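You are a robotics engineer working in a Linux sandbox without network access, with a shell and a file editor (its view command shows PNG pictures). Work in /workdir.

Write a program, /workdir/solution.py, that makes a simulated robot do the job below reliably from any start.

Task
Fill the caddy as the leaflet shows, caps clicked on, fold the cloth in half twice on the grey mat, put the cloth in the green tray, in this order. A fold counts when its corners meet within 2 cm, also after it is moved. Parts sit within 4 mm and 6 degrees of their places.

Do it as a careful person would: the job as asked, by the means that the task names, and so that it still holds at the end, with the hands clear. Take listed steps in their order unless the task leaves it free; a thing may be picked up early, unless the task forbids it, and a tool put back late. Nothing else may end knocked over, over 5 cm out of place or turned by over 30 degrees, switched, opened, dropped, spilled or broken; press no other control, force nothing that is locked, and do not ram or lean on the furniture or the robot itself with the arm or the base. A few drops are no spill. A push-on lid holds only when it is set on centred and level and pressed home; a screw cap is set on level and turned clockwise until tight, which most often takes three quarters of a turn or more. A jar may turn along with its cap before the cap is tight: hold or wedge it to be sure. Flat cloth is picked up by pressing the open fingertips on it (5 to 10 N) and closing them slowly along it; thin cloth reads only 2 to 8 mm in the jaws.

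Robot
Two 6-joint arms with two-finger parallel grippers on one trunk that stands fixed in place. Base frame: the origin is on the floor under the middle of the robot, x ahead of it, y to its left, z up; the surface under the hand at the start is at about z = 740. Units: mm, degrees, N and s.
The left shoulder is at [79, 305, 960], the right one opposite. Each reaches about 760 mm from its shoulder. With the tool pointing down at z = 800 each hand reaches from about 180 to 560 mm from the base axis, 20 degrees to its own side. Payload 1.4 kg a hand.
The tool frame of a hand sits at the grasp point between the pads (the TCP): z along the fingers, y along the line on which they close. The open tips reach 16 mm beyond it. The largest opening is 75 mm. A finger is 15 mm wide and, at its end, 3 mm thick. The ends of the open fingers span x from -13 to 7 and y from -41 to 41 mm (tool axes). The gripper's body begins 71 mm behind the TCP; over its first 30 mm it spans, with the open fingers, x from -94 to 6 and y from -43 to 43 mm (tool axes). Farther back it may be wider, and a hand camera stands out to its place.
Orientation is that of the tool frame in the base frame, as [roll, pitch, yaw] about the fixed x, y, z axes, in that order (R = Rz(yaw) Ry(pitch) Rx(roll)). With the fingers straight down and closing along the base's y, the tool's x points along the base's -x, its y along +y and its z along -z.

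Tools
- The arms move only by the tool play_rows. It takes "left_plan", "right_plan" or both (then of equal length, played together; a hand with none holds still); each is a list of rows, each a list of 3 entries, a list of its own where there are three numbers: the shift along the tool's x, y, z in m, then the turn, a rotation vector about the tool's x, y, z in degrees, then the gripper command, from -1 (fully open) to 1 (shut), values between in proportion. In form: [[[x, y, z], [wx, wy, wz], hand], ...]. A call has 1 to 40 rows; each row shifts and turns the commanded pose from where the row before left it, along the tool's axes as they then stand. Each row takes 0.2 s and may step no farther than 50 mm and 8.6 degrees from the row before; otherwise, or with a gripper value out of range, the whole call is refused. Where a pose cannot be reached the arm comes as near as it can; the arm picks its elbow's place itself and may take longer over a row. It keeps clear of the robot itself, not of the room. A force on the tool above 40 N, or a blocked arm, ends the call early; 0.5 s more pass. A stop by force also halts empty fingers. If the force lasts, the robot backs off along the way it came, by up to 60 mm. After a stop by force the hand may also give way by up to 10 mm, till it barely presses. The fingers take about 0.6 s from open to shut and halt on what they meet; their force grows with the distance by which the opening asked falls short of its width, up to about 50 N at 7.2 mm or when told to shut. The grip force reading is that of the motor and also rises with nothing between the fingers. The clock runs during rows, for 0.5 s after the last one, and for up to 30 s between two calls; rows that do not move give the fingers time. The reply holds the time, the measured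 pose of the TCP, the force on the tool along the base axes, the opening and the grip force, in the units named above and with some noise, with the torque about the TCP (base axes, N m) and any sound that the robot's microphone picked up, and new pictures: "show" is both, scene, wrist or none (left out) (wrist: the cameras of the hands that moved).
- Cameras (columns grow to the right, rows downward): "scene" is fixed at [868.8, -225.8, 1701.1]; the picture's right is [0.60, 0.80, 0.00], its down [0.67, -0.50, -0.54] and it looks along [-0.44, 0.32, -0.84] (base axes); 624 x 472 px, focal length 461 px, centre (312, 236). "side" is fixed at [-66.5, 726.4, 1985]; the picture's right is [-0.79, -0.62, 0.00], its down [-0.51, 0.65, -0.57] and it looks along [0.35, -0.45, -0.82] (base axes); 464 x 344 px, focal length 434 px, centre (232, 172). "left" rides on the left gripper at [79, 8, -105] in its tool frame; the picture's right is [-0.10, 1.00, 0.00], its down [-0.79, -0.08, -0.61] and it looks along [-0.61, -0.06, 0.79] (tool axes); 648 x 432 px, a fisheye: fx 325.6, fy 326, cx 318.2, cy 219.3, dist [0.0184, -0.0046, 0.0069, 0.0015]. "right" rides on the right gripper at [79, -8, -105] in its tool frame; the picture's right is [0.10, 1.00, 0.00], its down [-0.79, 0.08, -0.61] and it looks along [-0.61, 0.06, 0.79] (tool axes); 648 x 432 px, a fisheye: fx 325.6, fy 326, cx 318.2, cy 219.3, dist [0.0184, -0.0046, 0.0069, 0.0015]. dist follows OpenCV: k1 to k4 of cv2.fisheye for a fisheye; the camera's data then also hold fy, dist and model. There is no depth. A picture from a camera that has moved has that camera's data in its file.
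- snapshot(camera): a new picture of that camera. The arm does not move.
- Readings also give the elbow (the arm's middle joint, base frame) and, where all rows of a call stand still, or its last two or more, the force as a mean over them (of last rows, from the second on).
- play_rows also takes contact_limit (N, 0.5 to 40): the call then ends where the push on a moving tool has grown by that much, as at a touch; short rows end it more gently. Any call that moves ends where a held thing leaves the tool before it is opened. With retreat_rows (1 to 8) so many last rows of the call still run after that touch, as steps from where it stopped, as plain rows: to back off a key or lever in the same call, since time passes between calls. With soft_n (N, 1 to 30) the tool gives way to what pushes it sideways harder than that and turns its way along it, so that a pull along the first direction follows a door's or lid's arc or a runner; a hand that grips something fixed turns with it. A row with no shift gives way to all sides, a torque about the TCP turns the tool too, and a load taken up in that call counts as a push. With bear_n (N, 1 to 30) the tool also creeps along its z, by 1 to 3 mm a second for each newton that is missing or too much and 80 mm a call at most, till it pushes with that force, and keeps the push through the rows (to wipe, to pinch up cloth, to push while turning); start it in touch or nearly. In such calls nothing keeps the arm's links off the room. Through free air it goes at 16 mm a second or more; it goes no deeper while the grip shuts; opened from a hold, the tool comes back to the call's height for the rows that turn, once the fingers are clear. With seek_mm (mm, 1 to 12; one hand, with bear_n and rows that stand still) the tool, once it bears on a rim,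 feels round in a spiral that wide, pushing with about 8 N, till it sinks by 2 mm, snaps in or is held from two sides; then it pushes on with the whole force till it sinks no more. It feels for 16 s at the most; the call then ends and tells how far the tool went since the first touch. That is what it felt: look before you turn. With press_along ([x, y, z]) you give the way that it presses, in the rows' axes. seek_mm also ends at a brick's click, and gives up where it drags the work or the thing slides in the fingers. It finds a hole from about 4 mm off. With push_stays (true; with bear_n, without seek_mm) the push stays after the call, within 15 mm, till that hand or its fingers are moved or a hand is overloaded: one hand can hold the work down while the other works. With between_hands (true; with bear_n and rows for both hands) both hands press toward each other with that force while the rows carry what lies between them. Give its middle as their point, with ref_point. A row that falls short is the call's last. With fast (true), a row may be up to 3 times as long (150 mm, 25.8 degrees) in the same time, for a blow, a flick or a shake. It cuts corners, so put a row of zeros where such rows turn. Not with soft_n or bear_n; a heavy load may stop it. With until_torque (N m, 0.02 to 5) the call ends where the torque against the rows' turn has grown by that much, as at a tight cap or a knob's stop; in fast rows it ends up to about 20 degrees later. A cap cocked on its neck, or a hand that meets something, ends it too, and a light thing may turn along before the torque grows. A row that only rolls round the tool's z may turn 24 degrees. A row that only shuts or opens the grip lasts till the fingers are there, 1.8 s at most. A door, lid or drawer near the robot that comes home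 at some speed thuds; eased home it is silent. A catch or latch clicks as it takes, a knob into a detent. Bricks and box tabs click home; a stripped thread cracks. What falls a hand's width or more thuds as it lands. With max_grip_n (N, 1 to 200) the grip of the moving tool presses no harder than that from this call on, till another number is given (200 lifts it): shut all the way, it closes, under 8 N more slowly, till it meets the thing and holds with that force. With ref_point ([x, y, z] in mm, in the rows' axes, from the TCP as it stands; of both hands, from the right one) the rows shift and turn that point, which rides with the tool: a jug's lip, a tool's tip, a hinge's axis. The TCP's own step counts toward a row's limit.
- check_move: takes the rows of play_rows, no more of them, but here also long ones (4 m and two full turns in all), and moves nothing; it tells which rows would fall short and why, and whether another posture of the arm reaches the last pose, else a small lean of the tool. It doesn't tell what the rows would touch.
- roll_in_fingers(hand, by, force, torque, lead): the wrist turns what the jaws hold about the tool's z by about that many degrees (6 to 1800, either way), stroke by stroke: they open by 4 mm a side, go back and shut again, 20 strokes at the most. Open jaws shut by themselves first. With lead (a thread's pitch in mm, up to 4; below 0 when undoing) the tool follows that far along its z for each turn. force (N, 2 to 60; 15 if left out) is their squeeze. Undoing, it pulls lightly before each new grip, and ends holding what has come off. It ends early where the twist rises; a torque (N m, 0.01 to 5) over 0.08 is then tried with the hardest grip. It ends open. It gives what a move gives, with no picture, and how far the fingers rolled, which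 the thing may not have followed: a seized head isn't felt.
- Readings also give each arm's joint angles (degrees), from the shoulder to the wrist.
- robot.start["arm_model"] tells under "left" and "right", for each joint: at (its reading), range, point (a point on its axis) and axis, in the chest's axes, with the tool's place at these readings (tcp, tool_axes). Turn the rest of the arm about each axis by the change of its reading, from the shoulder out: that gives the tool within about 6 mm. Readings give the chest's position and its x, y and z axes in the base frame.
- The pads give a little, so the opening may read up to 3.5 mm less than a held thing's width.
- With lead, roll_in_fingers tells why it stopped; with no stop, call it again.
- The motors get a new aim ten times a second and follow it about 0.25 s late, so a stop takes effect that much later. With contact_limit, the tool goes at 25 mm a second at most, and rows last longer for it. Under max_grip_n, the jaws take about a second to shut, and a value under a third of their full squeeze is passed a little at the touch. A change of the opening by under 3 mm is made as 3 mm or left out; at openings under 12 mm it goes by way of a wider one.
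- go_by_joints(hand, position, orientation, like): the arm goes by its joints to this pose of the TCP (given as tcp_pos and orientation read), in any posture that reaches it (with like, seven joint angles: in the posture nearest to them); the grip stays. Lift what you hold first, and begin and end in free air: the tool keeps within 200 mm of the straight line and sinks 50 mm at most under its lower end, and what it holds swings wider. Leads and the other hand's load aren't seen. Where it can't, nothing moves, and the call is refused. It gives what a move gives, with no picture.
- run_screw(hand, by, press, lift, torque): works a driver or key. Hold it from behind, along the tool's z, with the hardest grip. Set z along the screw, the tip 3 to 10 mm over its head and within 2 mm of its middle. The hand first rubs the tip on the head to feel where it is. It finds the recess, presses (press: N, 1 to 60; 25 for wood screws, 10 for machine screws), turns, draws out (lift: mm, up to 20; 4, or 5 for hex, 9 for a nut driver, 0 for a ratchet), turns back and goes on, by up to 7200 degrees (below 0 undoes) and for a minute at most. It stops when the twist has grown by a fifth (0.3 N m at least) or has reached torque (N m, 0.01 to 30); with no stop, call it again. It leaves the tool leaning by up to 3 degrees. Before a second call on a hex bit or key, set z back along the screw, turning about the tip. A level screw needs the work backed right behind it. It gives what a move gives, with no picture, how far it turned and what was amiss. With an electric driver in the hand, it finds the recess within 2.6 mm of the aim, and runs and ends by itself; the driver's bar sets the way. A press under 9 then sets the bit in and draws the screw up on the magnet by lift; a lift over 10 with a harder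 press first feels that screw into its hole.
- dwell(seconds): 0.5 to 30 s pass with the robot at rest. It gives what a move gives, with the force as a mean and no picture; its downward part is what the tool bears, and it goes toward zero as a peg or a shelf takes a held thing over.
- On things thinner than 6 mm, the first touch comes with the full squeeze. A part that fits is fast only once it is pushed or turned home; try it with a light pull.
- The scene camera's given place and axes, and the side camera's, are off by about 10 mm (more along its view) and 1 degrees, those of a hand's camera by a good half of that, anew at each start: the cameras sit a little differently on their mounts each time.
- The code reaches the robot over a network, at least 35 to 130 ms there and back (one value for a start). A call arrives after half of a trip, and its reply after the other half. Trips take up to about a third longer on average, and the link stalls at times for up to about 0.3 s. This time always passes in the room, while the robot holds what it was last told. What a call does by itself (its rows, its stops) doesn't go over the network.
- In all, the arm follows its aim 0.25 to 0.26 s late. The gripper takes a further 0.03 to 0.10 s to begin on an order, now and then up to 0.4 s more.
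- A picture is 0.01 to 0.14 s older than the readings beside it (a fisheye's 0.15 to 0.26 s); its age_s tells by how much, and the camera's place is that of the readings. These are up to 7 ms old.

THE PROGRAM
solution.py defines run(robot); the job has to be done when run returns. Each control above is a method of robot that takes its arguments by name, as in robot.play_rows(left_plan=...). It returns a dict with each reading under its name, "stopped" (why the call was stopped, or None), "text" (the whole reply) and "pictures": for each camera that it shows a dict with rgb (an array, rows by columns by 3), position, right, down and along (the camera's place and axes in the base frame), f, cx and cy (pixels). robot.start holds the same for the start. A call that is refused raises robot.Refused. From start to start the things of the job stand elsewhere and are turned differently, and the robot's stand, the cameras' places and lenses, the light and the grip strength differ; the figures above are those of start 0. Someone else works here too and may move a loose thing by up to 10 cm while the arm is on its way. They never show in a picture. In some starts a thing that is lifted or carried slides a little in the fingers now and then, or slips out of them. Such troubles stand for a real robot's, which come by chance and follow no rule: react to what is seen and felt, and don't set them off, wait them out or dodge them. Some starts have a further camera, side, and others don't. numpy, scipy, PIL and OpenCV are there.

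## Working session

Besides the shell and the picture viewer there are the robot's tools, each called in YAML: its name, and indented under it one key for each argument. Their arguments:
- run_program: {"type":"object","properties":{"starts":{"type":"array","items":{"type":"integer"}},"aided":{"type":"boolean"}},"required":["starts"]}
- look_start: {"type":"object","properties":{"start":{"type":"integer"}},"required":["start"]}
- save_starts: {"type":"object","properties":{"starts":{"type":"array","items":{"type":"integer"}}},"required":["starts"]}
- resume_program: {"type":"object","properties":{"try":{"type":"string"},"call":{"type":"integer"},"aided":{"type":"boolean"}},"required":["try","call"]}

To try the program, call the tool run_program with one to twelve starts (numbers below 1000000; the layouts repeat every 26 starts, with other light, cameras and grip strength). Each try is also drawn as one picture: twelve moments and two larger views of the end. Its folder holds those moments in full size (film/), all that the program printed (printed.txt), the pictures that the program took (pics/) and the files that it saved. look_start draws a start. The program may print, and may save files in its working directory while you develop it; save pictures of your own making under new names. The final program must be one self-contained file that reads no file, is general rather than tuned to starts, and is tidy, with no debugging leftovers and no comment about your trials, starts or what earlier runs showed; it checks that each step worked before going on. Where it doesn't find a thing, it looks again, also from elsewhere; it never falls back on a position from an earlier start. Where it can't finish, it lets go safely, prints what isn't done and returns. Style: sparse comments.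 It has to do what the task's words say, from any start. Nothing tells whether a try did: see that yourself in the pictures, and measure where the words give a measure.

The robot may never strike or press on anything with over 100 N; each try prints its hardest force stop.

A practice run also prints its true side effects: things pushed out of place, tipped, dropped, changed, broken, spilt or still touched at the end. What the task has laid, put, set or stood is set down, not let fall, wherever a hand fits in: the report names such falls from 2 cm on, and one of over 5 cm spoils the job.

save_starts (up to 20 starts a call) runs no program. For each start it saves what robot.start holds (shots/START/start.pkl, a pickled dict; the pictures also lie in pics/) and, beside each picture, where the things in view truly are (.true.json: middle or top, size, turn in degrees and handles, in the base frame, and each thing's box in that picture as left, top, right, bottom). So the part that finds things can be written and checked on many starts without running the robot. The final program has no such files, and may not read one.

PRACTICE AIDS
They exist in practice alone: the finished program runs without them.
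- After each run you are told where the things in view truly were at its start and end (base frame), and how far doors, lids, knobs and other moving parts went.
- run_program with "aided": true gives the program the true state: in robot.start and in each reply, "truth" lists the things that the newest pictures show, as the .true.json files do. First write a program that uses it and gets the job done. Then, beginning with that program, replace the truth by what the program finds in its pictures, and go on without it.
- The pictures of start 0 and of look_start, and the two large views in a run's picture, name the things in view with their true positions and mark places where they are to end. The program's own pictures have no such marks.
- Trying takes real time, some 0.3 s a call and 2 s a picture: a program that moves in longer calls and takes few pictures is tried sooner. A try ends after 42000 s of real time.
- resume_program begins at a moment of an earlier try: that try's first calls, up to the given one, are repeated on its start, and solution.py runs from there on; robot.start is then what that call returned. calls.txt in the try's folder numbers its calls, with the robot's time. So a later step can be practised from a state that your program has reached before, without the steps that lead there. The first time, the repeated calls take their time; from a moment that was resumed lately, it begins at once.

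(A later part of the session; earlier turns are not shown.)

run_program:
  starts: [0,3,5,4]
  aided: true

```text
start 0: the program ran to its end; ended at 223 s after 91 calls; force stops 0; side effects: none; picture: runs/083_start0/film.png
truly, at the start (base frame, mm): marker caddy middle [598.0, 318.0, 764.0], turned 62.0 degrees; black marker middle [373.0, 447.0, 755.0], turned -90.0 degrees; blue marker middle [373.0, 535.0, 755.0], turned -90.0 degrees; red marker middle [373.0, 405.0, 755.0], turned -90.0 degrees; green marker middle [373.0, 491.0, 755.0], turned -90.0 degrees; board eraser middle [590.0, 507.0, 755.0], turned 161.0 degrees; board spray bottle middle [312.0, 299.0, 798.0], turned 27.0 degrees; black marker cap middle [473.0, 379.0, 750.0], turned 96.0 degrees; blue marker cap middle [448.0, 322.0, 750.0], turned 25.0 degrees; red marker cap middle [458.0, 271.0, 750.0], turned -10.0 degrees; green marker cap middle [359.0, 366.0, 750.0], turned -173.0 degrees; cloth middle [445.0, 37.0, 744.0], its own corners [[273.0, 169.0, 741.0], [312.0, -134.0, 743.0], [617.0, -90.0, 743.0], [580.0, 196.0, 743.0]], 99% lying open; grey mat top [484.0, 45.0, 742.0], turned -90.0 degrees; tray top [589.0, -276.0, 744.0], turned -92.0 degrees
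truly, at the end (base frame, mm): marker caddy middle [598.0, 318.0, 764.0], turned 62.0 degrees; black marker middle [373.0, 447.0, 755.0], turned -90.0 degrees; blue marker middle [373.0, 535.0, 755.0], turned -90.0 degrees; red marker middle [373.0, 405.0, 755.0], turned -90.0 degrees; green marker middle [373.0, 491.0, 755.0], turned -90.0 degrees; board eraser middle [590.0, 507.0, 755.0], turned 161.0 degrees; board spray bottle middle [312.0, 299.0, 798.0], turned 27.0 degrees; black marker cap middle [473.0, 379.0, 750.0], turned 96.0 degrees; blue marker cap middle [448.0, 322.0, 750.0], turned 25.0 degrees; red marker cap middle [458.0, 271.0, 750.0], turned -10.0 degrees; green marker cap middle [359.0, 366.0, 750.0], turned -173.0 degrees; cloth middle [658.0, -272.0, 766.0], its own corners [[583.0, -344.0, 749.0], [554.0, -178.0, 750.0], [624.0, -349.0, 763.0], [744.0, -163.0, 755.0]], 34% lying open; grey mat top [484.0, 45.0, 742.0], turned -90.0 degrees; tray top [589.0, -276.0, 744.0], turned -92.0 degrees
calls 91 real 374

start 3: the program ran to its end; ended at 245 s after 112 calls; force stops 0; side effects: none; picture: runs/083_start3/film.png
truly, at the start (base frame, mm): marker caddy middle [557.0, 248.0, 763.0], turned -171.0 degrees; black marker middle [373.0, 397.0, 755.0], turned -90.0 degrees; blue marker middle [373.0, 485.0, 755.0], turned -90.0 degrees; red marker middle [373.0, 355.0, 755.0], turned -90.0 degrees; green marker middle [373.0, 441.0, 755.0], turned -90.0 degrees; board eraser middle [669.0, 444.0, 755.0], turned 115.0 degrees; board spray bottle middle [512.0, 400.0, 798.0], turned -144.0 degrees; black marker cap middle [531.0, 483.0, 750.0], turned 92.0 degrees; blue marker cap middle [363.0, 272.0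, 750.0], turned -70.0 degrees; red marker cap middle [464.0, 522.0, 750.0], turned -166.0 degrees; green marker cap middle [273.0, 469.0, 750.0], turned 80.0 degrees; cloth middle [473.0, -29.0, 744.0], its own corners [[293.0, 92.0, 743.0], [351.0, -208.0, 743.0], [652.0, -145.0, 743.0], [598.0, 139.0, 743.0]], 99% lying open; grey mat top [484.0, -5.0, 742.0], turned -90.0 degrees; tray top [680.0, -327.0, 744.0], turned -90.0 degrees
truly, at the end (base frame, mm): marker caddy middle [558.0, 249.0, 763.0], turned -172.0 degrees; black marker middle [373.0, 397.0, 755.0], turned -90.0 degrees; blue marker middle [373.0, 485.0, 755.0], turned -90.0 degrees; red marker middle [373.0, 355.0, 755.0], turned -90.0 degrees; green marker middle [373.0, 441.0, 755.0], turned -90.0 degrees; board eraser middle [669.0, 444.0, 755.0], turned 115.0 degrees; board spray bottle middle [512.0, 400.0, 798.0], turned -144.0 degrees; black marker cap middle [531.0, 483.0, 750.0], turned 92.0 degrees; blue marker cap middle [363.0, 272.0, 750.0], turned -70.0 degrees; red marker cap middle [464.0, 522.0, 750.0], turned -166.0 degrees; green marker cap middle [273.0, 469.0, 750.0], turned 80.0 degrees; cloth middle [722.0, -226.0, 759.0], its own corners [[627.0, -382.0, 750.0], [785.0, -241.0, 741.0], [586.0, -154.0, 743.0], [815.0, -224.0, 745.0]], 40% lying open; grey mat top [484.0, -5.0, 742.0], turned -90.0 degrees; tray top [680.0, -327.0, 744.0], turned -90.0 degrees
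calls 112 real 428

start 5: the program ran to its end; ended at 230 s after 104 calls; force stops 0; side effects: none; picture: runs/083_start5/film.png
truly, at the start (base frame, mm): marker caddy middle [531.0, 163.0, 764.0], turned -99.0 degrees; black marker middle [323.0, 297.0, 755.0], turned -90.0 degrees; blue marker middle [323.0, 385.0, 755.0], turned -90.0 degrees; red marker middle [323.0, 255.0, 755.0], turned -90.0 degrees; green marker middle [323.0, 341.0, 755.0], turned -90.0 degrees; board eraser middle [517.0, 336.0, 755.0], turned -20.0 degrees; board spray bottle middle [419.0, 202.0, 798.0], turned -156.0 degrees; black marker cap middle [343.0, 101.0, 751.0], turned 99.0 degrees; blue marker cap middle [231.0, 158.0, 750.0], turned -84.0 degrees; red marker cap middle [426.0, 338.0, 750.0], turned -93.0 degrees; green marker cap middle [353.0, 176.0, 750.0], turned -27.0 degrees; cloth middle [416.0, -91.0, 744.0], its own corners [[245.0, 42.0, 743.0], [282.0, -262.0, 743.0], [587.0, -219.0, 743.0], [552.0, 67.0, 746.0]], 99% lying open; grey mat top [434.0, -105.0, 742.0], turned -90.0 degrees; tray top [625.0, -400.0, 744.0], turned -85.0 degrees
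truly, at the end (base frame, mm): marker caddy middle [531.0, 163.0, 764.0], turned -99.0 degrees; black marker middle [323.0, 297.0, 755.0], turned -90.0 degrees; blue marker middle [323.0, 385.0, 755.0], turned -90.0 degrees; red marker middle [323.0, 255.0, 755.0], turned -90.0 degrees; green marker middle [323.0, 341.0, 755.0], turned -90.0 degrees; board eraser middle [517.0, 336.0, 755.0], turned -20.0 degrees; board spray bottle middle [419.0, 202.0, 798.0], turned -156.0 degrees; black marker cap middle [343.0, 101.0, 751.0], turned 99.0 degrees; blue marker cap middle [231.0, 158.0, 750.0], turned -84.0 degrees; red marker cap middle [426.0, 338.0, 750.0], turned -93.0 degrees; green marker cap middle [353.0, 176.0, 750.0], turned -27.0 degrees; cloth middle [659.0, -332.0, 765.0], its own corners [[793.0, -292.0, 752.0], [583.0, -472.0, 759.0], [577.0, -464.0, 757.0], [749.0, -285.0, 741.0]], 33% lying open; grey mat top [434.0, -105.0, 742.0], turned -90.0 degrees; tray top [625.0, -400.0, 744.0], turned -85.0 degrees
calls 104 real 426

start 4: the program ran to its end; ended at 238 s after 94 calls; force stops 0; side effects: none; picture: runs/083_start4/film.png
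truly, at the start (base frame, mm): marker caddy middle [601.0, 348.0, 763.0], turned 131.0 degrees; black marker middle [373.0, 447.0, 755.0], turned -90.0 degrees; blue marker middle [373.0, 535.0, 755.0], turned -90.0 degrees; red marker middle [373.0, 405.0, 755.0], turned -90.0 degrees; green marker middle [373.0, 491.0, 755.0], turned -90.0 degrees; board eraser middle [580.0, 525.0, 755.0], turned 60.0 degrees; board spray bottle middle [388.0, 284.0, 798.0], turned -156.0 degrees; black marker cap middle [320.0, 331.0, 750.0], turned -85.0 degrees; blue marker cap middle [431.0, 357.0, 750.0], turned -128.0 degrees; red marker cap middle [476.0, 251.0, 751.0], turned 85.0 degrees; green marker cap middle [487.0, 554.0, 750.0], turned 136.0 degrees; cloth middle [511.0, 55.0, 744.0], its own corners [[341.0, 189.0, 743.0], [376.0, -115.0, 743.0], [681.0, -74.0, 743.0], [648.0, 213.0, 743.0]], 99% lying open; grey mat top [484.0, 45.0, 742.0], turned -90.0 degrees; tray top [662.0, -274.0, 744.0], turned -88.0 degrees
truly, at the end (base frame, mm): marker caddy middle [601.0, 348.0, 763.0], turned 131.0 degrees; black marker middle [373.0, 447.0, 755.0], turned -90.0 degrees; blue marker middle [373.0, 535.0, 755.0], turned -90.0 degrees; red marker middle [373.0, 405.0, 755.0], turned -90.0 degrees; green marker middle [373.0, 491.0, 755.0], turned -90.0 degrees; board eraser middle [580.0, 525.0, 755.0], turned 60.0 degrees; board spray bottle middle [388.0, 284.0, 798.0], turned -156.0 degrees; black marker cap middle [320.0, 331.0, 750.0], turned -85.0 degrees; blue marker cap middle [431.0, 357.0, 750.0], turned -128.0 degrees; red marker cap middle [476.0, 251.0, 751.0], turned 85.0 degrees; green marker cap middle [487.0, 554.0, 750.0], turned 136.0 degrees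; cloth middle [718.0, -317.0, 771.0], its own corners [[731.0, -462.0, 752.0], [607.0, -224.0, 750.0], [608.0, -231.0, 745.0], [753.0, -272.0, 779.0]], 26% lying open; grey mat top [484.0, 45.0, 742.0], turned -90.0 degrees; tray top [662.0, -274.0, 744.0], turned -88.0 degrees
calls 94 real 395
```

```bash
cd /workdir && ./cs.sh 083 | grep -v "^FOLD\|^STOW" | uniq -f2 && ./cv.sh 6 '083_start*/s_*'
```

```text
== runs/083_start0
end 0.1,-2.3 pinch left tilt 11 z -0.9 1.2 -> 1.4 inner slid 7.5 opening 2.1
end -4.1,-1.6 pinch right tilt 3 z 1.0 1.8 -> 1.6 inner slid 3.5 opening 2.5
 span 268: 255 +35 -> 273 far 1.0,1.5 far 2.0,0.5 far 2.3,0.3 far 0.2,0.2
laid 43 -20, -18, 16| -17, 22, 8| 268 308 top 20 2.1 2.7 
opened 46 3, -6, 2| -3, 15, 13| 287 308 top 20 36.3 35.9 
end 5.6,-0.2 pinch left tilt 5 z -1.2 1.4 -> 0.9 inner slid -1.0 opening 1.7
scooped 61 -9, -19, 7| -3, 15, 13| 271 305 top 20 1.7 35.9 
laid 63 -32,-196, 5| -15,-207, 5| -12,-221, -8| SPREAD 221 top 39 1.7 35.9 
opened 66 -26,-212, -3| -11,-210, 6| -12,-222, -7| SPREAD 222 top 39 37.8 35.9 
 drape 1 out 133 tilts [57. 49. 34. 20. 9. 0.]
end 1.8,-0.4 pinch right tilt 1 z 0.3 1.3 -> 1.0 inner slid -39.1 opening 10.9
gathered 81 -24,-192, 19| -18,-187, 21| -3,-202, -2| SPREAD 202 top 44 74.8 10.7 
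lifted 83 -39,-190, 65| -30,-187, 62| -5,-203, 3| SPREAD 205 top 73 74.8 10.7 
hanging 85 -125,-208, 16| 63, 9,233| 269 246 top 277 74.8 2.7 
laid 86 -160,-170, -8| -179, -65, 28| -124,-184, 11| SPREAD 234 top 63 74.8 2.7 
opened 89 -161,-181, -6| -70, 171,-13| 169 221 top 60 74.8 35.7 
== runs/083_start3
VARIANT {'pin1': 3, 'pin2': 3, 'iron2': 4}
end 0.3,-1.9 pinch left tilt 6 z -2.0 0.5 -> 0.6 inner slid -12.7 opening 0.0
end -0.6,0.3 pinch right tilt 13 z -2.1 0.8 -> 0.8 inner slid -6.5 opening 2.0
end -1.2,-0.3 pinch left tilt 7 z -2.2 0.4 -> 1.3 inner slid -7.7 opening 11.8
 span 266: 270 +18 -> 269 far 2.3,1.0 far 0.0,-3.0 far 3.3,-0.0 far 2.0,-0.0
laid 54 -17, -23, 18| -17, 24, 22| 261 308 top 23 1.7 2.0 
opened 59 0, -7, 14| 0, 10, 2| 291 308 top 20 39.2 39.2 
end 1.6,0.9 pinch left tilt 23 z -1.0 1.7 -> 1.1 inner slid 0.5 opening 3.4
scooped 73 1, -2, 21| 4, 18, 1| 269 288 top 22 2.8 39.2 
laid 77 10, 10, 19| 26, 2, -4| 20, -20, -5| SPREAD 40 top 38 2.8 39.2 
opened 82 25, -18, 24| 25, 2,-12| 19, -20,-13| SPREAD 41 top 39 38.1 39.2 
ironed 89 22, -48,-14| 19, 8,-14| 14, -13,-15| SPREAD 56 top 40 47.6 39.2 
 drape -1 out -135 tilts [59. 50. 38. 23. 16. 6.]
end 0.8,-1.2 pinch right tilt 0 z -0.2 -1.1 -> -1.2 inner slid -31.2 opening 1.7
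gathered 102 26, -34,-17| 28, 11,-23| 23, -8,-24| SPREAD 46 top 39 47.6 1.7 
lifted 104 25, -42, 1| 37, -1,-48| 32, -20,-49| SPREAD 65 top 62 47.6 1.7 
hanging 106 -42, -25,229| 255, -77, 0| 251 273 top 264 47.6 1.7 
laid 107 -191,-161, 16| 199, -86, -2| 219 239 top 57 47.6 1.7 
opened 110 -188,-158, 5| 199, -87, -2| 212 239 top 54 47.6 35.6 
== runs/083_start4
end 0.2,-1.4 pinch left tilt 3 z -1.0 -0.5 -> -0.5 inner slid 1.6 opening 1.9
end -1.3,0.1 pinch right tilt 3 z -0.1 0.7 -> 0.5 inner slid 1.0 opening 1.9
 span 268: 261 +29 -> 275 far 0.3,3.2 far 1.9,-1.3 far 3.2,0.0 far 1.6,0.4
laid 46 -20, -17, 12| -18, 21, 5| 271 308 top 18 1.9 1.9 
opened 49 -7, -6, 14| -4, 16, 14| 286 308 top 15 36.5 35.7 
end 2.0,-0.1 pinch left tilt 4 z -1.7 0.9 -> -0.0 inner slid -2.5 opening 1.7
scooped 64 -1, -2, 1| -2, 20, 13| 270 292 top 20 1.7 35.7 
laid 67 -36,-203, -3| -15,-204, 1| -13,-224,-12| SPREAD 225 top 40 1.5 35.7 
opened 70 -25,-218, 4| -11,-208, 1| -13,-224,-12| SPREAD 225 top 40 37.4 35.7 
 drape -1 out 138 tilts [60. 49. 37. 23. 11. 7.]
end 7.9,0.4
gathered 84 -22,-200, 15| -15,-207, -6| -12,-210,-12| SPREAD 211 top 40 74.5 1.9 
lifted 86 -36,-198, 52| -24,-205, 36| -21,-208, 30| SPREAD 211 top 65 74.5 1.9 
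hanging 88 -0,-178,-18| -5, -5, 5| 264 234 top 282 74.5 1.7 
laid 89 -14,-188,-27| 2, -4, 7| 270 156 top 72 74.5 1.7 
opened 92 -17,-191,-27| -1, 7, 5| 268 154 top 65 74.5 35.7 
== runs/083_start5
VARIANT {'pin1': 3, 'pin2': 3, 'iron2': 4}
end -1.0,-2.3 pinch left tilt 28 z -2.1 0.6 -> 0.6 inner slid -12.9 opening 1.6
end 0.4,-0.2 pinch right tilt 2 z 0.7 1.3 -> 0.9 inner slid 0.1 opening 2.5
 span 268: 269 +22 -> 275 far 2.0,2.0 far 2.0,-1.0 far 3.0,0.8 far 1.1,-2.4
laid 45 -19, -22, 11| -18, 21, 7| 263 306 top 25 1.6 2.5 
opened 50 -12, -12, 29| 6, 25, 13| 270 306 top 30 36.1 35.9 
end 15.2,-0.3 pinch right tilt 7 z -1.0 1.8 -> 1.3 inner slid 3.6 opening 2.3
scooped 64 -11, -15, 4| 6, 25, 13| 265 305 top 22 36.1 2.3 
laid 66 -30,-200, -2| 9,-192, 2| -3,-215,-11| SPREAD 215 top 49 36.1 1.8 
opened 71 -24,-205, -8| 9,-192, 2| -3,-215,-11| SPREAD 215 top 46 36.1 38.4 
ironed 78 -27,-206, -7| 10,-193, 3| -2,-216,-10| SPREAD 216 top 47 36.1 48.1 
 drape -1 out -130 tilts [43. 38. 22. 15. 6. 3.]
end 21.9,6.6 pinch right tilt 4 z 0.5 -0.8 -> 0.5 inner slid -46.6 opening 3.7
gathered 94 -34,-197, -5| -8,-196, 1| -7,-198, 2| SPREAD 200 top 46 36.1 3.5 
lifted 96 -34,-184, 24| -4,-181, 45| -4,-183, 46| SPREAD 189 top 66 36.1 3.5 
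hanging 98 34, 14, 2| 1, 2, 1| 257 251 top 271 36.1 3.5 
laid 99 44, -7, 11| 2, 2, 0| 277 253 top 51 36.1 3.5 
opened 102 44, -7, 11| 6, -8, 2| 277 249 top 52 36.1 36.3 
```

View /workdir/tmp/a.png

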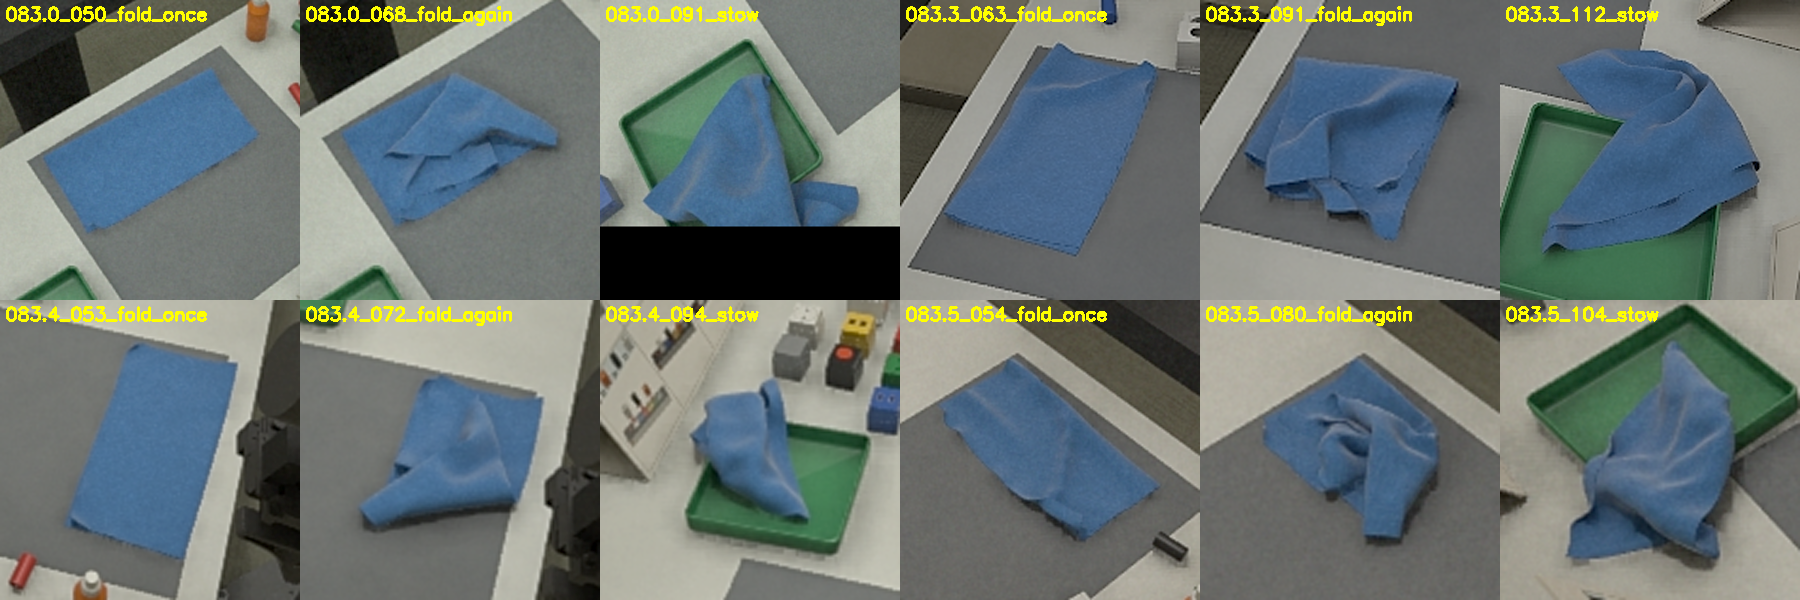

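```bash
cd /workdir && cat src/l_pinch.py && wc -l src/*.py
```

```text
TIP = np.array([.75, 0, 16])
LEANS = range(-30, 61, 3)
HELD = .7


def fingertip(R):
    """The lowest point of the shut fingers, in the tool's axes."""
    return TIP + np.multiply.outer(np.clip(R[..., 2, 0] / .1, -1, 1), [-6.25, 0, 0])


def level(spot, z=MAT):
    return np.r_[spot[:2], z]


def cloth_corner(views, rough, one, other, z, radius=40.):
    """Where the cloth's edges that face the two directions meet near a spot; None if that is out of sight."""
    grid = Map(rough[0] - 2 * radius, rough[0] + 2 * radius, rough[1] - 2 * radius, rough[1] + 2 * radius, 1.)
    layers = tint(grid.layers(views, z), 'cloth')
    blue = cv2.morphologyEx(np.uint8(cv2.GaussianBlur(np.float32(consensus(layers)), (0, 0), .8) > .5), cv2.MORPH_OPEN, np.ones((3, 3), np.uint8))
    _, labels, stats, _ = cv2.connectedComponentsWithStats(blue)
    if stats[1:, 4].max(initial=0) < 500:
        return None
    points = grid.spots(z)[labels == 1 + stats[1:, 4].argmax()]
    tip = points[(points @ (one + other)).argmax()]
    near = points[norm(points - tip) < 20] - tip
    corner = tip + one * np.percentile(near @ one, 99.5) + other * np.percentile(near @ other, 99.5)
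    unseen = np.isnan(layers).all(0)[norm(grid.xy - corner[:2]) < 5]
    return None if unseen.any() or norm((corner - rough)[:2]) > radius else level(corner)


def blueness(view, spots):
    """The share of the spots in sight that have the cloth's colour."""
    seen = view.sees(spots)
    return float(np.sum(tint(sample(view.colour, view.pixels(spots)), 'cloth') * seen) / max(seen.sum(), 1))


class Pincher(Filler):
    """Picks up, carries and smooths cloth."""

    def tip(self, arm):
        return (arm.tool() * Pose(TIP)).p

    def ground(self, spot):
        return MAT if np.abs(self.mat.inv().carry(spot[None])[0, :2]).max() < MAT_HALF + 2 else TABLE

    def posture(self, arm, spot, way, facing, leans=LEANS, lean=0., pitch=0., width=40., also=(), twists=(0,)):
        """A pose that brings the fingertips to a spot, closing along the way, tilted and twisted as little as reach and room allow.

        The same axes must also serve at the given shifts from the spot."""
        leaned, pitched, twisted = np.array(list(product(leans, range(-39, 64, 3), twists)), float).T
        R = turn(np.outer(twisted, UP)) @ turn(np.outer(-leaned, np.cross(UP, way))) @ aim(bearing(way) + 90 * facing, pitched)
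        tools = Pose(spot - R @ TIP + 6.25 * np.abs(R[:, 2, :1]) * UP, R)
        cost = (leaned - lean) ** 2 + .4 * (pitched - pitch) ** 2 + .6 * twisted ** 2
        joints = [arm.joints(tools.shifted(shift)) for shift in [0 * UP, *also]]
        good = np.nonzero(np.all([slack(q) >= 4 for q in joints], 0))[0]
        good = good[np.argsort(cost[good])][:800]
        for q in joints * bool(len(good)):
            balls = arm.balls(q[good], width)
            height = np.where(balls[..., 3] > 0, balls[..., 2] - balls[..., 3] - MAT - 15, np.inf).min(-1)
            room = np.minimum(gap(self.obstacles(arm)[1:], balls, 15), height + 5)
            cost[good] += np.where(room > 4, 3 * (15 - room) ** 2, np.inf)
        if np.isinf(cost[good].min(initial=np.inf)):
            raise Stuck('the cloth is out of reach')
        return tools[good[cost[good].argmin()]]

    def carry(self, vias, step=15., width=None, free=True):
        """Takes each arm straight from pose to pose, all in step, while the fingers may open to a width."""
        paths, last = {arm: [] for arm in vias}, {arm: arm.tool() for arm in vias}
        for goals in zip(*vias.values()):
            n = int(max(max(norm(goal.p - last[arm].p) / step, norm(turn_of(last[arm].R.T @ goal.R)) / 5) for arm, goal in zip(vias, goals))) + 1
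            for arm, goal in zip(vias, goals):
                path = arm.joints(last[arm].toward(goal, np.arange(n + 1) / n))
                paths[arm] += list((path if slack(path).min() > -3 else np.linspace(path[0], path[-1], n + 1))[1:])
                last[arm] = goal
        if width is None:
            self.follow({arm: np.array(path) for arm, path in paths.items()}, free)
        else:
            self.play({arm: arm.orders(path) for arm, path in paths.items()}, [arm.grip] + [jaw(opening) for opening in np.linspace(13, width, len(paths[arm]) - 1)])

    def touch(self, arm, tool, force):
        """Lowers the fingertips to a pose and presses with them."""
        point = fingertip(tool.R)
        self.glide(arm, tool.shifted(12 * UP))
        self.settle(arm, tool.p + tool.R @ point + 10 * UP, point, 1.2)
        self.nudge(arm, -10 * UP, point, free=False)
        self.play({arm: np.linspace(arm.order, self.bearing_on(arm, force, point), 4)[1:]})

    def sideways(self, arm, shift):
        """The change of the motor orders that shifts the fingertips a little."""
        return np.r_[np.linalg.solve(arm.levers(fingertip(arm.tool().R))[:, :3], shift), 0, 0, 0]

    def astride(self, arm, edge, way, facing, depth, layers, out=6.):
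        """The pose with one fingertip so far outside an edge, and the other so deep on the cloth."""
        outer, inner = self.ground(edge - out * way), self.ground(edge + depth * way) + .8 + .7 * layers
        spot = level(edge + way * (depth - out) / 2, (outer + inner) / 2)
        return self.posture(arm, spot, way, facing, [np.degrees((inner - outer) / (depth + out))], width=depth + out, also=[40 * UP, way * (depth + out) / 2])

    def rise(self, arm, height=35.):
        goal = arm.tool().shifted(height * UP)
        for _ in range(3):
            with suppress(Slipped):
                return self.glide(arm, goal)

    def hover(self, arm, tool, width):
        self.grip([arm], width, 4, max_grip_n=200)
        self.travel(arm, arm.joints(tool.shifted(40 * UP)))

    def scoop(self, arm, tool, way, force=8., gap=0., side=2.):
        """The inner finger holds the cloth down while the outer one sweeps the edge up against it; tells whether that caught it.

        Where the outer one meets the mat's edge, the inner one does the rest."""
        self.touch(arm, tool, side * way - force * UP)
        self.fingers(arm, way)  # dev
        grounds = [self.ground(self.tip(arm) + (step - arm.opening / 2) * way) for step in range(int(arm.opening))]
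        free = np.argmax(np.r_[np.diff(grounds) > 0, True])
        widths = np.r_[np.linspace(arm.opening, 13, int(arm.opening / K('rate', 6))), gap]
        closed = arm.opening - np.r_[widths[1:], gap, gap]
        orders = arm.order + np.outer(np.minimum(closed, free) - closed / 2, self.sideways(arm, way))
        with suppress(Slipped):
            self.play({arm: orders}, [arm.grip] + [jaw(width) for width in widths[1:]] + [jaw(gap)])
        self.fingers(arm, way)  # dev
        arm.grasp = self.tip(arm)
        with suppress(Slipped):
            self.relax(arm)
        return arm.opening > HELD

    def straddle(self, arm, tool, force=7., gap=0.):
        """Both fingers slide over the ground and gather what lies between them; tells whether they hold it."""
        self.touch(arm, tool, -force * UP)
        self.fingers(arm, tool.R[:, 1])  # dev
        widths = np.r_[np.linspace(arm.opening, 13, int(arm.opening / 6))[1:], gap, gap]
        with suppress(Slipped):
            self.play({arm: [arm.order] * len(widths)}, [jaw(width) for width in widths])
        self.fingers(arm, tool.R[:, 1])  # dev
        with suppress(Slipped):
            self.relax(arm)
        return arm.opening > HELD

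    def spread(self, ways, width, force=3.):
        """The rear fingers pin the cloth while the front ones open away from them."""
        self.play({arm: np.linspace(arm.order, self.bearing_on(arm, -force * UP, fingertip(arm.tool().R)), 3)[1:] for arm in ways})
        widths = np.linspace(13, width, int(width / 6))
        self.play({arm: arm.order + np.outer(np.r_[widths, width, width] - arm.opening, self.sideways(arm, way / 2)) for arm, way in ways.items()},
                  [1.] + [jaw(width) for width in widths] + [jaw(width)])
        self.play({arm: np.linspace(arm.order, arm.q, 3)[1:] for arm in ways})
   116 src/a_kin.py
   109 src/b_shapes.py
   130 src/c_arm.py
   178 src/d_view.py
   155 src/e_calib.py
   239 src/f_things.py
   142 src/g_motion.py
   105 src/h_survey.py
   192 src/i_plan.py
   291 src/j_hands.py
   150 src/k_caddy.py
   145 src/l_pinch.py
   178 src/m_cloth.py
  2130 total
```

```bash
cd /workdir && cat src/m_cloth.py && cat dev/cgo.py && cat dev/cdbg.py && cat var.sh cs.sh cv.sh
```

```text
SIDE = 308.
HAND = {'left': 1, 'right': -1}
PEEL = [(-242, 22, 28, 45), (-178, 80, 50, 40), (-130, 98, 52, 5), (-66, 68, 46, -35), (-20, 20, 26, -45)]
DRAPE = [(240, 250), (220, 195), (165, 140), (105, 92), (45, 45), (0, 7)]


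class Folder(Pincher):
    """Folds the cloth and puts it into the tray."""

    def quad(self, centre, z, arms=None):
        """The corners of the cloth as it lies: near left, near right, far right, far left."""
        views, grid = [], Map(centre[0] - 350, centre[0] + 350, centre[1] - 350, centre[1] + 350, 2)
        for _ in range(6):
            with suppress(Stuck):
                views.append(self.gaze(centre, 270., arms=arms, unlike=views))
                outline, cut = cloth_outline(views, grid, z)
                if not cut.any():
                    corners = corners_of(outline)
                    return np.array([level(corner) for corner in np.roll(corners, -np.argmax(corners @ [-1, 1]), 0)])
                centre = level(outline[cut].mean(0))
        raise Stuck('the cloth was not found')

    def holding(self, arm, spot, way, lean=0., pitch=0.):
        """The pose that brings the held cloth to a spot."""
        return self.posture(arm, spot, way, arm.facing, range(-60, 61, 3), lean, pitch, 10, twists=range(-40, 41, 10))

    def pick(self, arm, corner, edges, depth, layers, facings):
        """Looks at a corner, whose edges face two ways, and scoops it up; returns its place and whether it is held."""
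        def place():
            for twist, arm.facing in product((0, 10, -10, 20, -20, 30, -30), facings):
                way = rot(2, twist) @ -unit(sum(edges))
                with suppress(Stuck):
                    return self.astride(arm, corner, way, arm.facing, depth, layers), way
            raise Stuck('the cloth is out of reach')

        self.hover(arm, place()[0], depth + 6)
        view, facings = self.look(arm), [arm.facing]
        seen = cloth_corner([view], corner, *edges, self.ground(corner) + layers)
        self.tell('end ' + arm.side, seen, view)  # dev
        corner = corner if seen is None else seen
        held = self.scoop(arm, *place(), K('force%d' % layers, 8), K('gap%d' % layers, 0))
        if layers > 1: self.tell('scooped', None, self.look(arm))  # dev
        return corner, held

    def unroll(self, hinges, depth, layers):
        """Sets the held pleats down, each at a spot and facing a way, and lets them spring open."""
        low, wide, pin = K('low%d' % layers, 5 + 2 * layers), depth + 8, K('pin%d' % layers, 0)
        ways = {arm: way for arm, (spot, way) in hinges.items()}
        poses = lambda *vias, lean=6 * bool(pin): {arm: [self.holding(arm, spot + on * way + up * UP, way, lean) for on, up in vias] for arm, (spot, way) in hinges.items()}
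        self.carry(poses((0, low)), free=False)
        for arm, (spot, way) in hinges.items():
            self.settle(arm, spot + low * UP, TIP, 1.5, 2)
        self.tell('laid')  # dev
        if pin:
            self.spread(ways, wide, pin)
        else:
            self.carry(poses((wide / 2, low)), 6, wide)
        self.carry(poses((wide / 2 + 5, 18), (wide / 2 + 20, 45)), 10)
        for arm in hinges: self.tell('opened', None, self.look(arm))  # dev
        if K('iron%d' % layers, 0):
            self.grip(list(hinges), 0)
            self.carry(poses((-6, 30), (-6, low), lean=3))
            self.spread(ways, depth + 18, K('iron%d' % layers, 0))
            self.carry(poses((wide / 2, 45)))
            for arm in hinges: self.tell('ironed', None, self.look(arm))  # dev

    def take_corners(self, quad):
        """Each hand takes a near corner and they pull the edge between them taut; returns how deep each grips."""
        left = unit(quad[0] - quad[1])
        ahead, corners, depths = np.cross(left, UP), dict(zip(self.arms, quad)), {}
        for attempt in range(5):
            for arm in [arm for arm in self.arms if arm not in depths]:
                hand, depth = HAND[arm.side], K('h', 28) + 3 * attempt
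                corners[arm], held = self.pick(arm, corners[arm], (-ahead, hand * left), depth, 1, (-hand, hand))
                if held:
                    depths[arm] = depth
                else:
                    self.rise(arm)
            if len(depths) == 2:
                down = {arm: arm.tool() for arm in self.arms}
                span = SIDE - sum(depths.values()) / 2 ** .5
                spare = max(span + K('pull', 22) - (self.left.grasp - self.right.grasp) @ left, 0)
                with suppress(Slipped):
                    self.carry({arm: [down[arm].shifted(30 * UP + HAND[arm.side] * left * shift) for shift in (0, spare / 2)] for arm in self.arms}, free=False)
                log('   span %.0f: %.0f +%.0f -> %.0f' % (span, (self.left.grasp - self.right.grasp) @ left, spare, (self.tip(self.left) - self.tip(self.right)) @ left))  # dev
                depths = {arm: depth for arm, depth in depths.items() if arm.opening > HELD}
                if len(depths) == 2:
                    return depths
                self.carry({arm: [down[arm].shifted((3 if arm in depths else 30) * UP)] for arm in self.arms})
        raise Stuck('a corner of the cloth could not be picked up')

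    def fold_once(self):
        """Both hands take the near corners, draw the cloth to the near part of the mat and lay them on the far ones."""
        depths = self.take_corners(self.quad(self.mat.p, MAT + 2))
        span = norm(self.tip(self.left) - self.tip(self.right)) + K('taut', 0)
        ahead, left = self.mat.R[:, 0], self.mat.R[:, 1]
        middle = self.on_mat(np.clip(474 - self.mat.p[0], -20, 0), np.clip(10 - self.mat.p[1] / 4, -10, 10) if self.mat.p[1] > -80 else -10)
        spot = lambda arm, back, up: middle + HAND[arm.side] * left * span / 2 - (back + depths[arm] / 2 ** .5) * ahead + up * UP
        way = lambda arm, yaw: rot(2, HAND[arm.side] * yaw) @ ahead
        corners = {arm: middle + HAND[arm.side] * left * SIDE / 2 for arm in self.arms}
        for back, up, yaw, radius in ((180, 185, 0, 0), (135, 130, 10, 70), (65, 62, 32, 0), (20, 22, 45, 40)):
            for arm in self.arms * (radius > 0):
                view = self.look(arm)
                seen = cloth_corner([view], corners[arm], ahead, HAND[arm.side] * left, MAT + 1, radius)
                self.tell('far ' + arm.side, seen, view)  # dev
                corners[arm] = corners[arm] if seen is None else seen
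            left = unit(corners[self.left] - corners[self.right])
            ahead, middle = np.cross(left, UP), sum(corners.values()) / 2
            self.carry({arm: [self.holding(arm, spot(arm, back, up), way(arm, yaw))] for arm in self.arms}, free=False)
        self.unroll({arm: (spot(arm, K('short', 0), 0), way(arm, 45)) for arm in self.arms}, max(depths.values()), 1)
        self.ends = corners

    def fold_again(self):
        """One hand peels the left end over: first toward the crease, which flips the end, then out to the right corners."""
        arm = self.left if self.mat.p[1] > -80 else self.right
        corner, target = self.ends[self.left], self.ends[self.right]
        across = unit(target - corner)
        ahead, depth = np.cross(UP, across), K('deep', 30)
        self.park(self.left)
        if arm is self.left and K('anchor', 0):
            anchor = self.posture(self.right, target - 18 * (ahead + across) + 3 * UP, across, 1, range(-30, 31, 3), -10, width=0, also=[40 * UP])
            self.hover(self.right, anchor, 0)
            self.touch(self.right, anchor, -4 * UP)
        corner, held = self.pick(arm, corner, (ahead, -across), depth, 2, [1])
        if arm is self.left and K('anchor', 0):
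            self.relax(self.right)
            self.rise(self.right)
        self.park(self.other(arm))
        onward = unit(across + ahead)
        hinge = target - (depth - K('on', 0)) * onward
        self.carry({arm: [self.holding(arm, hinge + on * across - back * ahead + up * UP, rot(2, -yaw) @ across) for on, back, up, yaw in K('peel', PEEL)]}, K('step', 12))
        self.unroll({arm: (hinge, onward)}, depth, 2)
        self.stack = target, (ahead, across)

    def over(self, arm, corner, out, depth, width):
        """The pose with a fingertip on either side of a corner that points a way, so deep from its tip."""
        return self.posture(arm, level(corner - depth * out), np.cross(UP, out), arm.facing, [0], pitch=K('pitch4', 0), width=width, also=[40 * UP], twists=(0, -8, 8, -16, 16))

    def draping(self, arm, corner, out, depth):
        """The hand's side to grip with, the way that the corners are to point in the tray and the poses that lead there: the least slanted choice."""
        options = []
        for arm.facing, yaw, reach in product(K('facings', (-1, 1)), (45, 135, 225, 315), (1, .85, .7)):
            with suppress(Stuck):
                way = rot(2, yaw) @ self.tray.pose.R[:, 0]
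                end = level(self.tray.pose.p + (K('corner', 100) - depth) * way, TABLE + 4)
                poses = [self.over(arm, corner, out, depth, OPEN)] + [self.holding(arm, end - reach * back * way + up * UP, np.cross(UP, way)) for back, up in K('drape', DRAPE)]
                slants = np.array([1 + pose.R[2, 2] for pose in poses])
                options.append((slants.mean() + slants[0] + 2 * slants[-1] + 1 - reach + 2 * (poses[-1].R[:, 1] @ way) ** 2, arm.facing, way, poses[1:]))
        if not options:
            raise Stuck('the tray is out of reach')
        return min(options, key=lambda option: option[0])[1:]

    def stow(self):
        """The right hand lifts the pack by its four corners and trails it into the tray."""
        arm, (corner, edges), depth = self.right, self.stack, K('deepest', 24)
        out, width = unit(sum(edges)), min(2 * depth + 22, OPEN)
        self.find(self.tray)
        self.park(self.left)
        arm.facing, way, poses = self.draping(arm, corner, out, depth)
        log('   drape', arm.facing, 'out %.0f' % bearing(way), 'tilts', np.degrees(np.arccos([-p.R[2, 2] for p in poses])).round())  # dev
        self.hover(arm, self.over(arm, corner, out, depth, width), width)
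        view = self.look(arm)
        seen = cloth_corner([view], corner, *edges, MAT + 4)
        self.tell('end', seen, view)  # dev
        corner = corner if seen is None else seen
        self.straddle(arm, self.over(arm, corner, out, depth, width), 7, K('gap4', 0))
        self.tell('gathered')  # dev
        lift = lambda *vias: self.carry({arm: [self.holding(arm, corner - (depth + back) * out + up * UP, np.cross(UP, out)) for back, up in vias]})
        lift((8, 45))
        self.tell('lifted', None, self.look(arm))  # dev
        lift((45, 125), (110, 210), (130, 250))
        self.carry({arm: poses[:1]})
        self.tell('hanging')  # dev
        self.carry({arm: poses[1:]}, 12)
        self.tell('laid')  # dev
        self.carry({arm: [arm.tool()] * 4}, 5, K('wide4', 36))
        self.carry({arm: [self.holding(arm, self.tip(arm) + 50 * UP, np.cross(UP, way))]})
        self.tell('opened', None, self.look(arm))  # dev
def run(robot):
    robot = Rec(robot); t0 = time.time(); S = os.getcwd().split('start')[-1].split('_')[0]; f = '/workdir/tmp/cal/%s.pkl' % S
    try:
        pick_variant()
        if robot.start['clock'] > 1: b = restore(Folder, robot); b.__dict__.setdefault('snaps', 0)
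        elif os.path.exists(f):
            b = Folder.__new__(Folder); b.__dict__.update(undump(f, robot)); b.__dict__.setdefault('snaps', 0)
            for a in b.arms: a.lead[:] = 0; a.grip = -1.; a.read(robot.start); a.order = a.q.copy()
            b.park(b.right); b.park(b.left)
        else: b = Folder(robot); b.calibrate(); dump(b.__dict__, f)
        if not b.things: b.furnish()
        b.fixtures[0] = box(-2000, 2000, -2000, 2000, 0, TABLE + 22); stage = getattr(b, 'stage', 0)
        for k, name in enumerate(K('steps', ['fold_once', 'fold_again', 'stow'])):
            if k < stage: continue
            getattr(b, name)(); b.park(b.left); b.park(b.right); b.shot(name); b.tell(name.upper()); b.stage = k + 1; checkpoint(b, name.replace('_', '-'))
    except Exception: print(traceback.format_exc()[-300:]); log(traceback.format_exc())
    print('calls', robot.n, 'real %.0f' % (time.time() - t0))
def _corners(self):
    T = self.robot.truth
    if 'cloth' not in T or 'grey mat' not in T: return None
    m = T['grey mat']['top']; C = (self.mat * flat(m[0], m[1], MAT).inv()).carry(np.array(T['cloth']['own_corners'], float))
    if not hasattr(self, 'c0'): self.c0 = int(np.argmax(C[:, 1] - C[:, 0]))
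    return np.roll(C, -self.c0, 0)
def _tell(self, tag, seen=None, view=None):
    C = _corners(self); s = ''
    if view is not None: cv2.imwrite('v_%03d_%s.jpg' % (self.robot.n, tag.replace(' ', '-')), view.rgb[..., ::-1])
    if C is None: return log(tag, self.robot.n, seen)
    f = lambda c: '%4.0f,%4.0f,%3.0f|' % tuple(c); t = self.robot.truth['cloth']
    if seen is not None: s = 'err ' + ' '.join('%.1f,%.1f' % tuple((p - C[norm(C - p).argmin()])[:2]) for p in np.atleast_2d(seen))
    elif view is not None and tag[:3] in ('nea', 'far', 'end'): s = 'UNSEEN'
    two = norm(C[0] - C[1]) < 150
    log('%-12s %3d c3 %s' % (tag, self.robot.n, f(self.mat.inv().carry(C[3:])[0])), f(C[0] - C[3]), *((f(C[1] - C[3]), f(C[2] - C[3]), 'SPREAD %.0f' % max(norm(p - q) for p, q in combinations(C, 2))) if two else (f(C[1] - C[2]), '%.0f %.0f' % (norm(C[0] - C[1]), norm(C[2] - C[3])))),
        'top %.0f' % (t['top_z'] - MAT), '%.1f %.1f' % (self.left.opening, self.right.opening), s)
def _fingers(self, arm, way):
    T = arm.tool(); f = T.carry(fingertip(T.R) + np.array([[0, 1, 0], [0, -1, 0]]) * arm.opening / 2); f = f[np.argsort(f @ way)]
    if arm.opening > 15: self._f0 = f
    else: log('     pinch', arm.side, 'tilt %.0f z %.1f %.1f -> %.1f inner slid %.1f opening %.1f' % (np.degrees(np.arccos(-T.R[2, 2])), *(self._f0[:, 2] - MAT), f[0, 2] - MAT, (f[1] - self._f0[1]) @ way, arm.opening))
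Motion.tell, Motion.fingers, Motion.corners = _tell, _fingers, _corners
_K = {}
def K(name, default): return _K.get(name, default)
def pick_variant():
    V = eval(open('/workdir/tmp/variants').read()); k = 0
    while True:
        try: os.mkdir('/workdir/tmp/lock/%d' % k); break
        except FileExistsError: k += 1
    _K.update(V[k % len(V)]); log('VARIANT', _K)
#!/bin/bash
# var.sh FROM 'variants' builds...
echo "$1" > tmp/from; echo "$2" > tmp/variants; rm -rf tmp/lock; mkdir tmp/lock; shift 2; python3 build.py "$@"
#!/bin/bash
# cs.sh RUN [pattern] : compact cloth log
for d in runs/$1_start*; do echo "== $d"; grep -av "^check\|^restored\|^  File\|^    [a-z~^]\|^Trace\|^   *[~^]" $d/out.txt | grep -a "${2:-.}" | cut -c1-150 | sed 's/np.float64//g; s/ c3 [^|]*|//; s/  */ /g' | awk '{ if ($1=="far"||$1=="near"||$1=="end"||$1=="flat") {i=index($0,"err"); print $1,(i?substr($0,i+4):"UNSEEN")} else print }' | tr '\n' '~' | sed 's/~far/ far/g; s/~ pinch/ pinch/g; s/~ sides/ sides/g; s/~ pleats/ pleats/; s/~near/ near/g; s/~flat/ flat/' | tr '~' '\n'; done
#!/bin/bash
# cv.sh cols globs... : montage of scene crops (round the cloth) and wrist pictures
python3 - "$@" <<'PY'
import glob,cv2,sys,numpy as np
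from mont import mont
F=[f for g in sys.argv[2:] for f in sorted(glob.glob('runs/'+g),key=lambda f:(f.split('/')[1],f.split('/')[-1][2:]))];ims=[]
for f in F:
    im=cv2.imread(f)
    if '/s_' in f:
        b,g,r=np.moveaxis(im.astype(float),-1,0);n,_,st,c=cv2.connectedComponentsWithStats(np.uint8((b>1.5*r)&(b>1.1*g)&(b>40)));k=1+st[1:,4].argmax() if n>1 else 0;w=int(max(st[k,2],st[k,3],90)*.7)
        x,y=int(st[k,0]+st[k,2]/2),int(st[k,1]+st[k,3]/2);im=cv2.resize(cv2.copyMakeBorder(im,w,w,w,w,0)[y:y+2*w,x:x+2*w],(300,300),interpolation=cv2.INTER_CUBIC)
    else: im=cv2.resize(im[0:400,124:524],(300,300))
    ims.append(np.uint8(255*(im/255.)**.8))
mont(ims,int(sys.argv[1]),'tmp/a.png',1,[f[5:8]+'.'+f.split('/')[1].split('start')[1]+f.split('/')[-1][1:-4] for f in F])
PY
```

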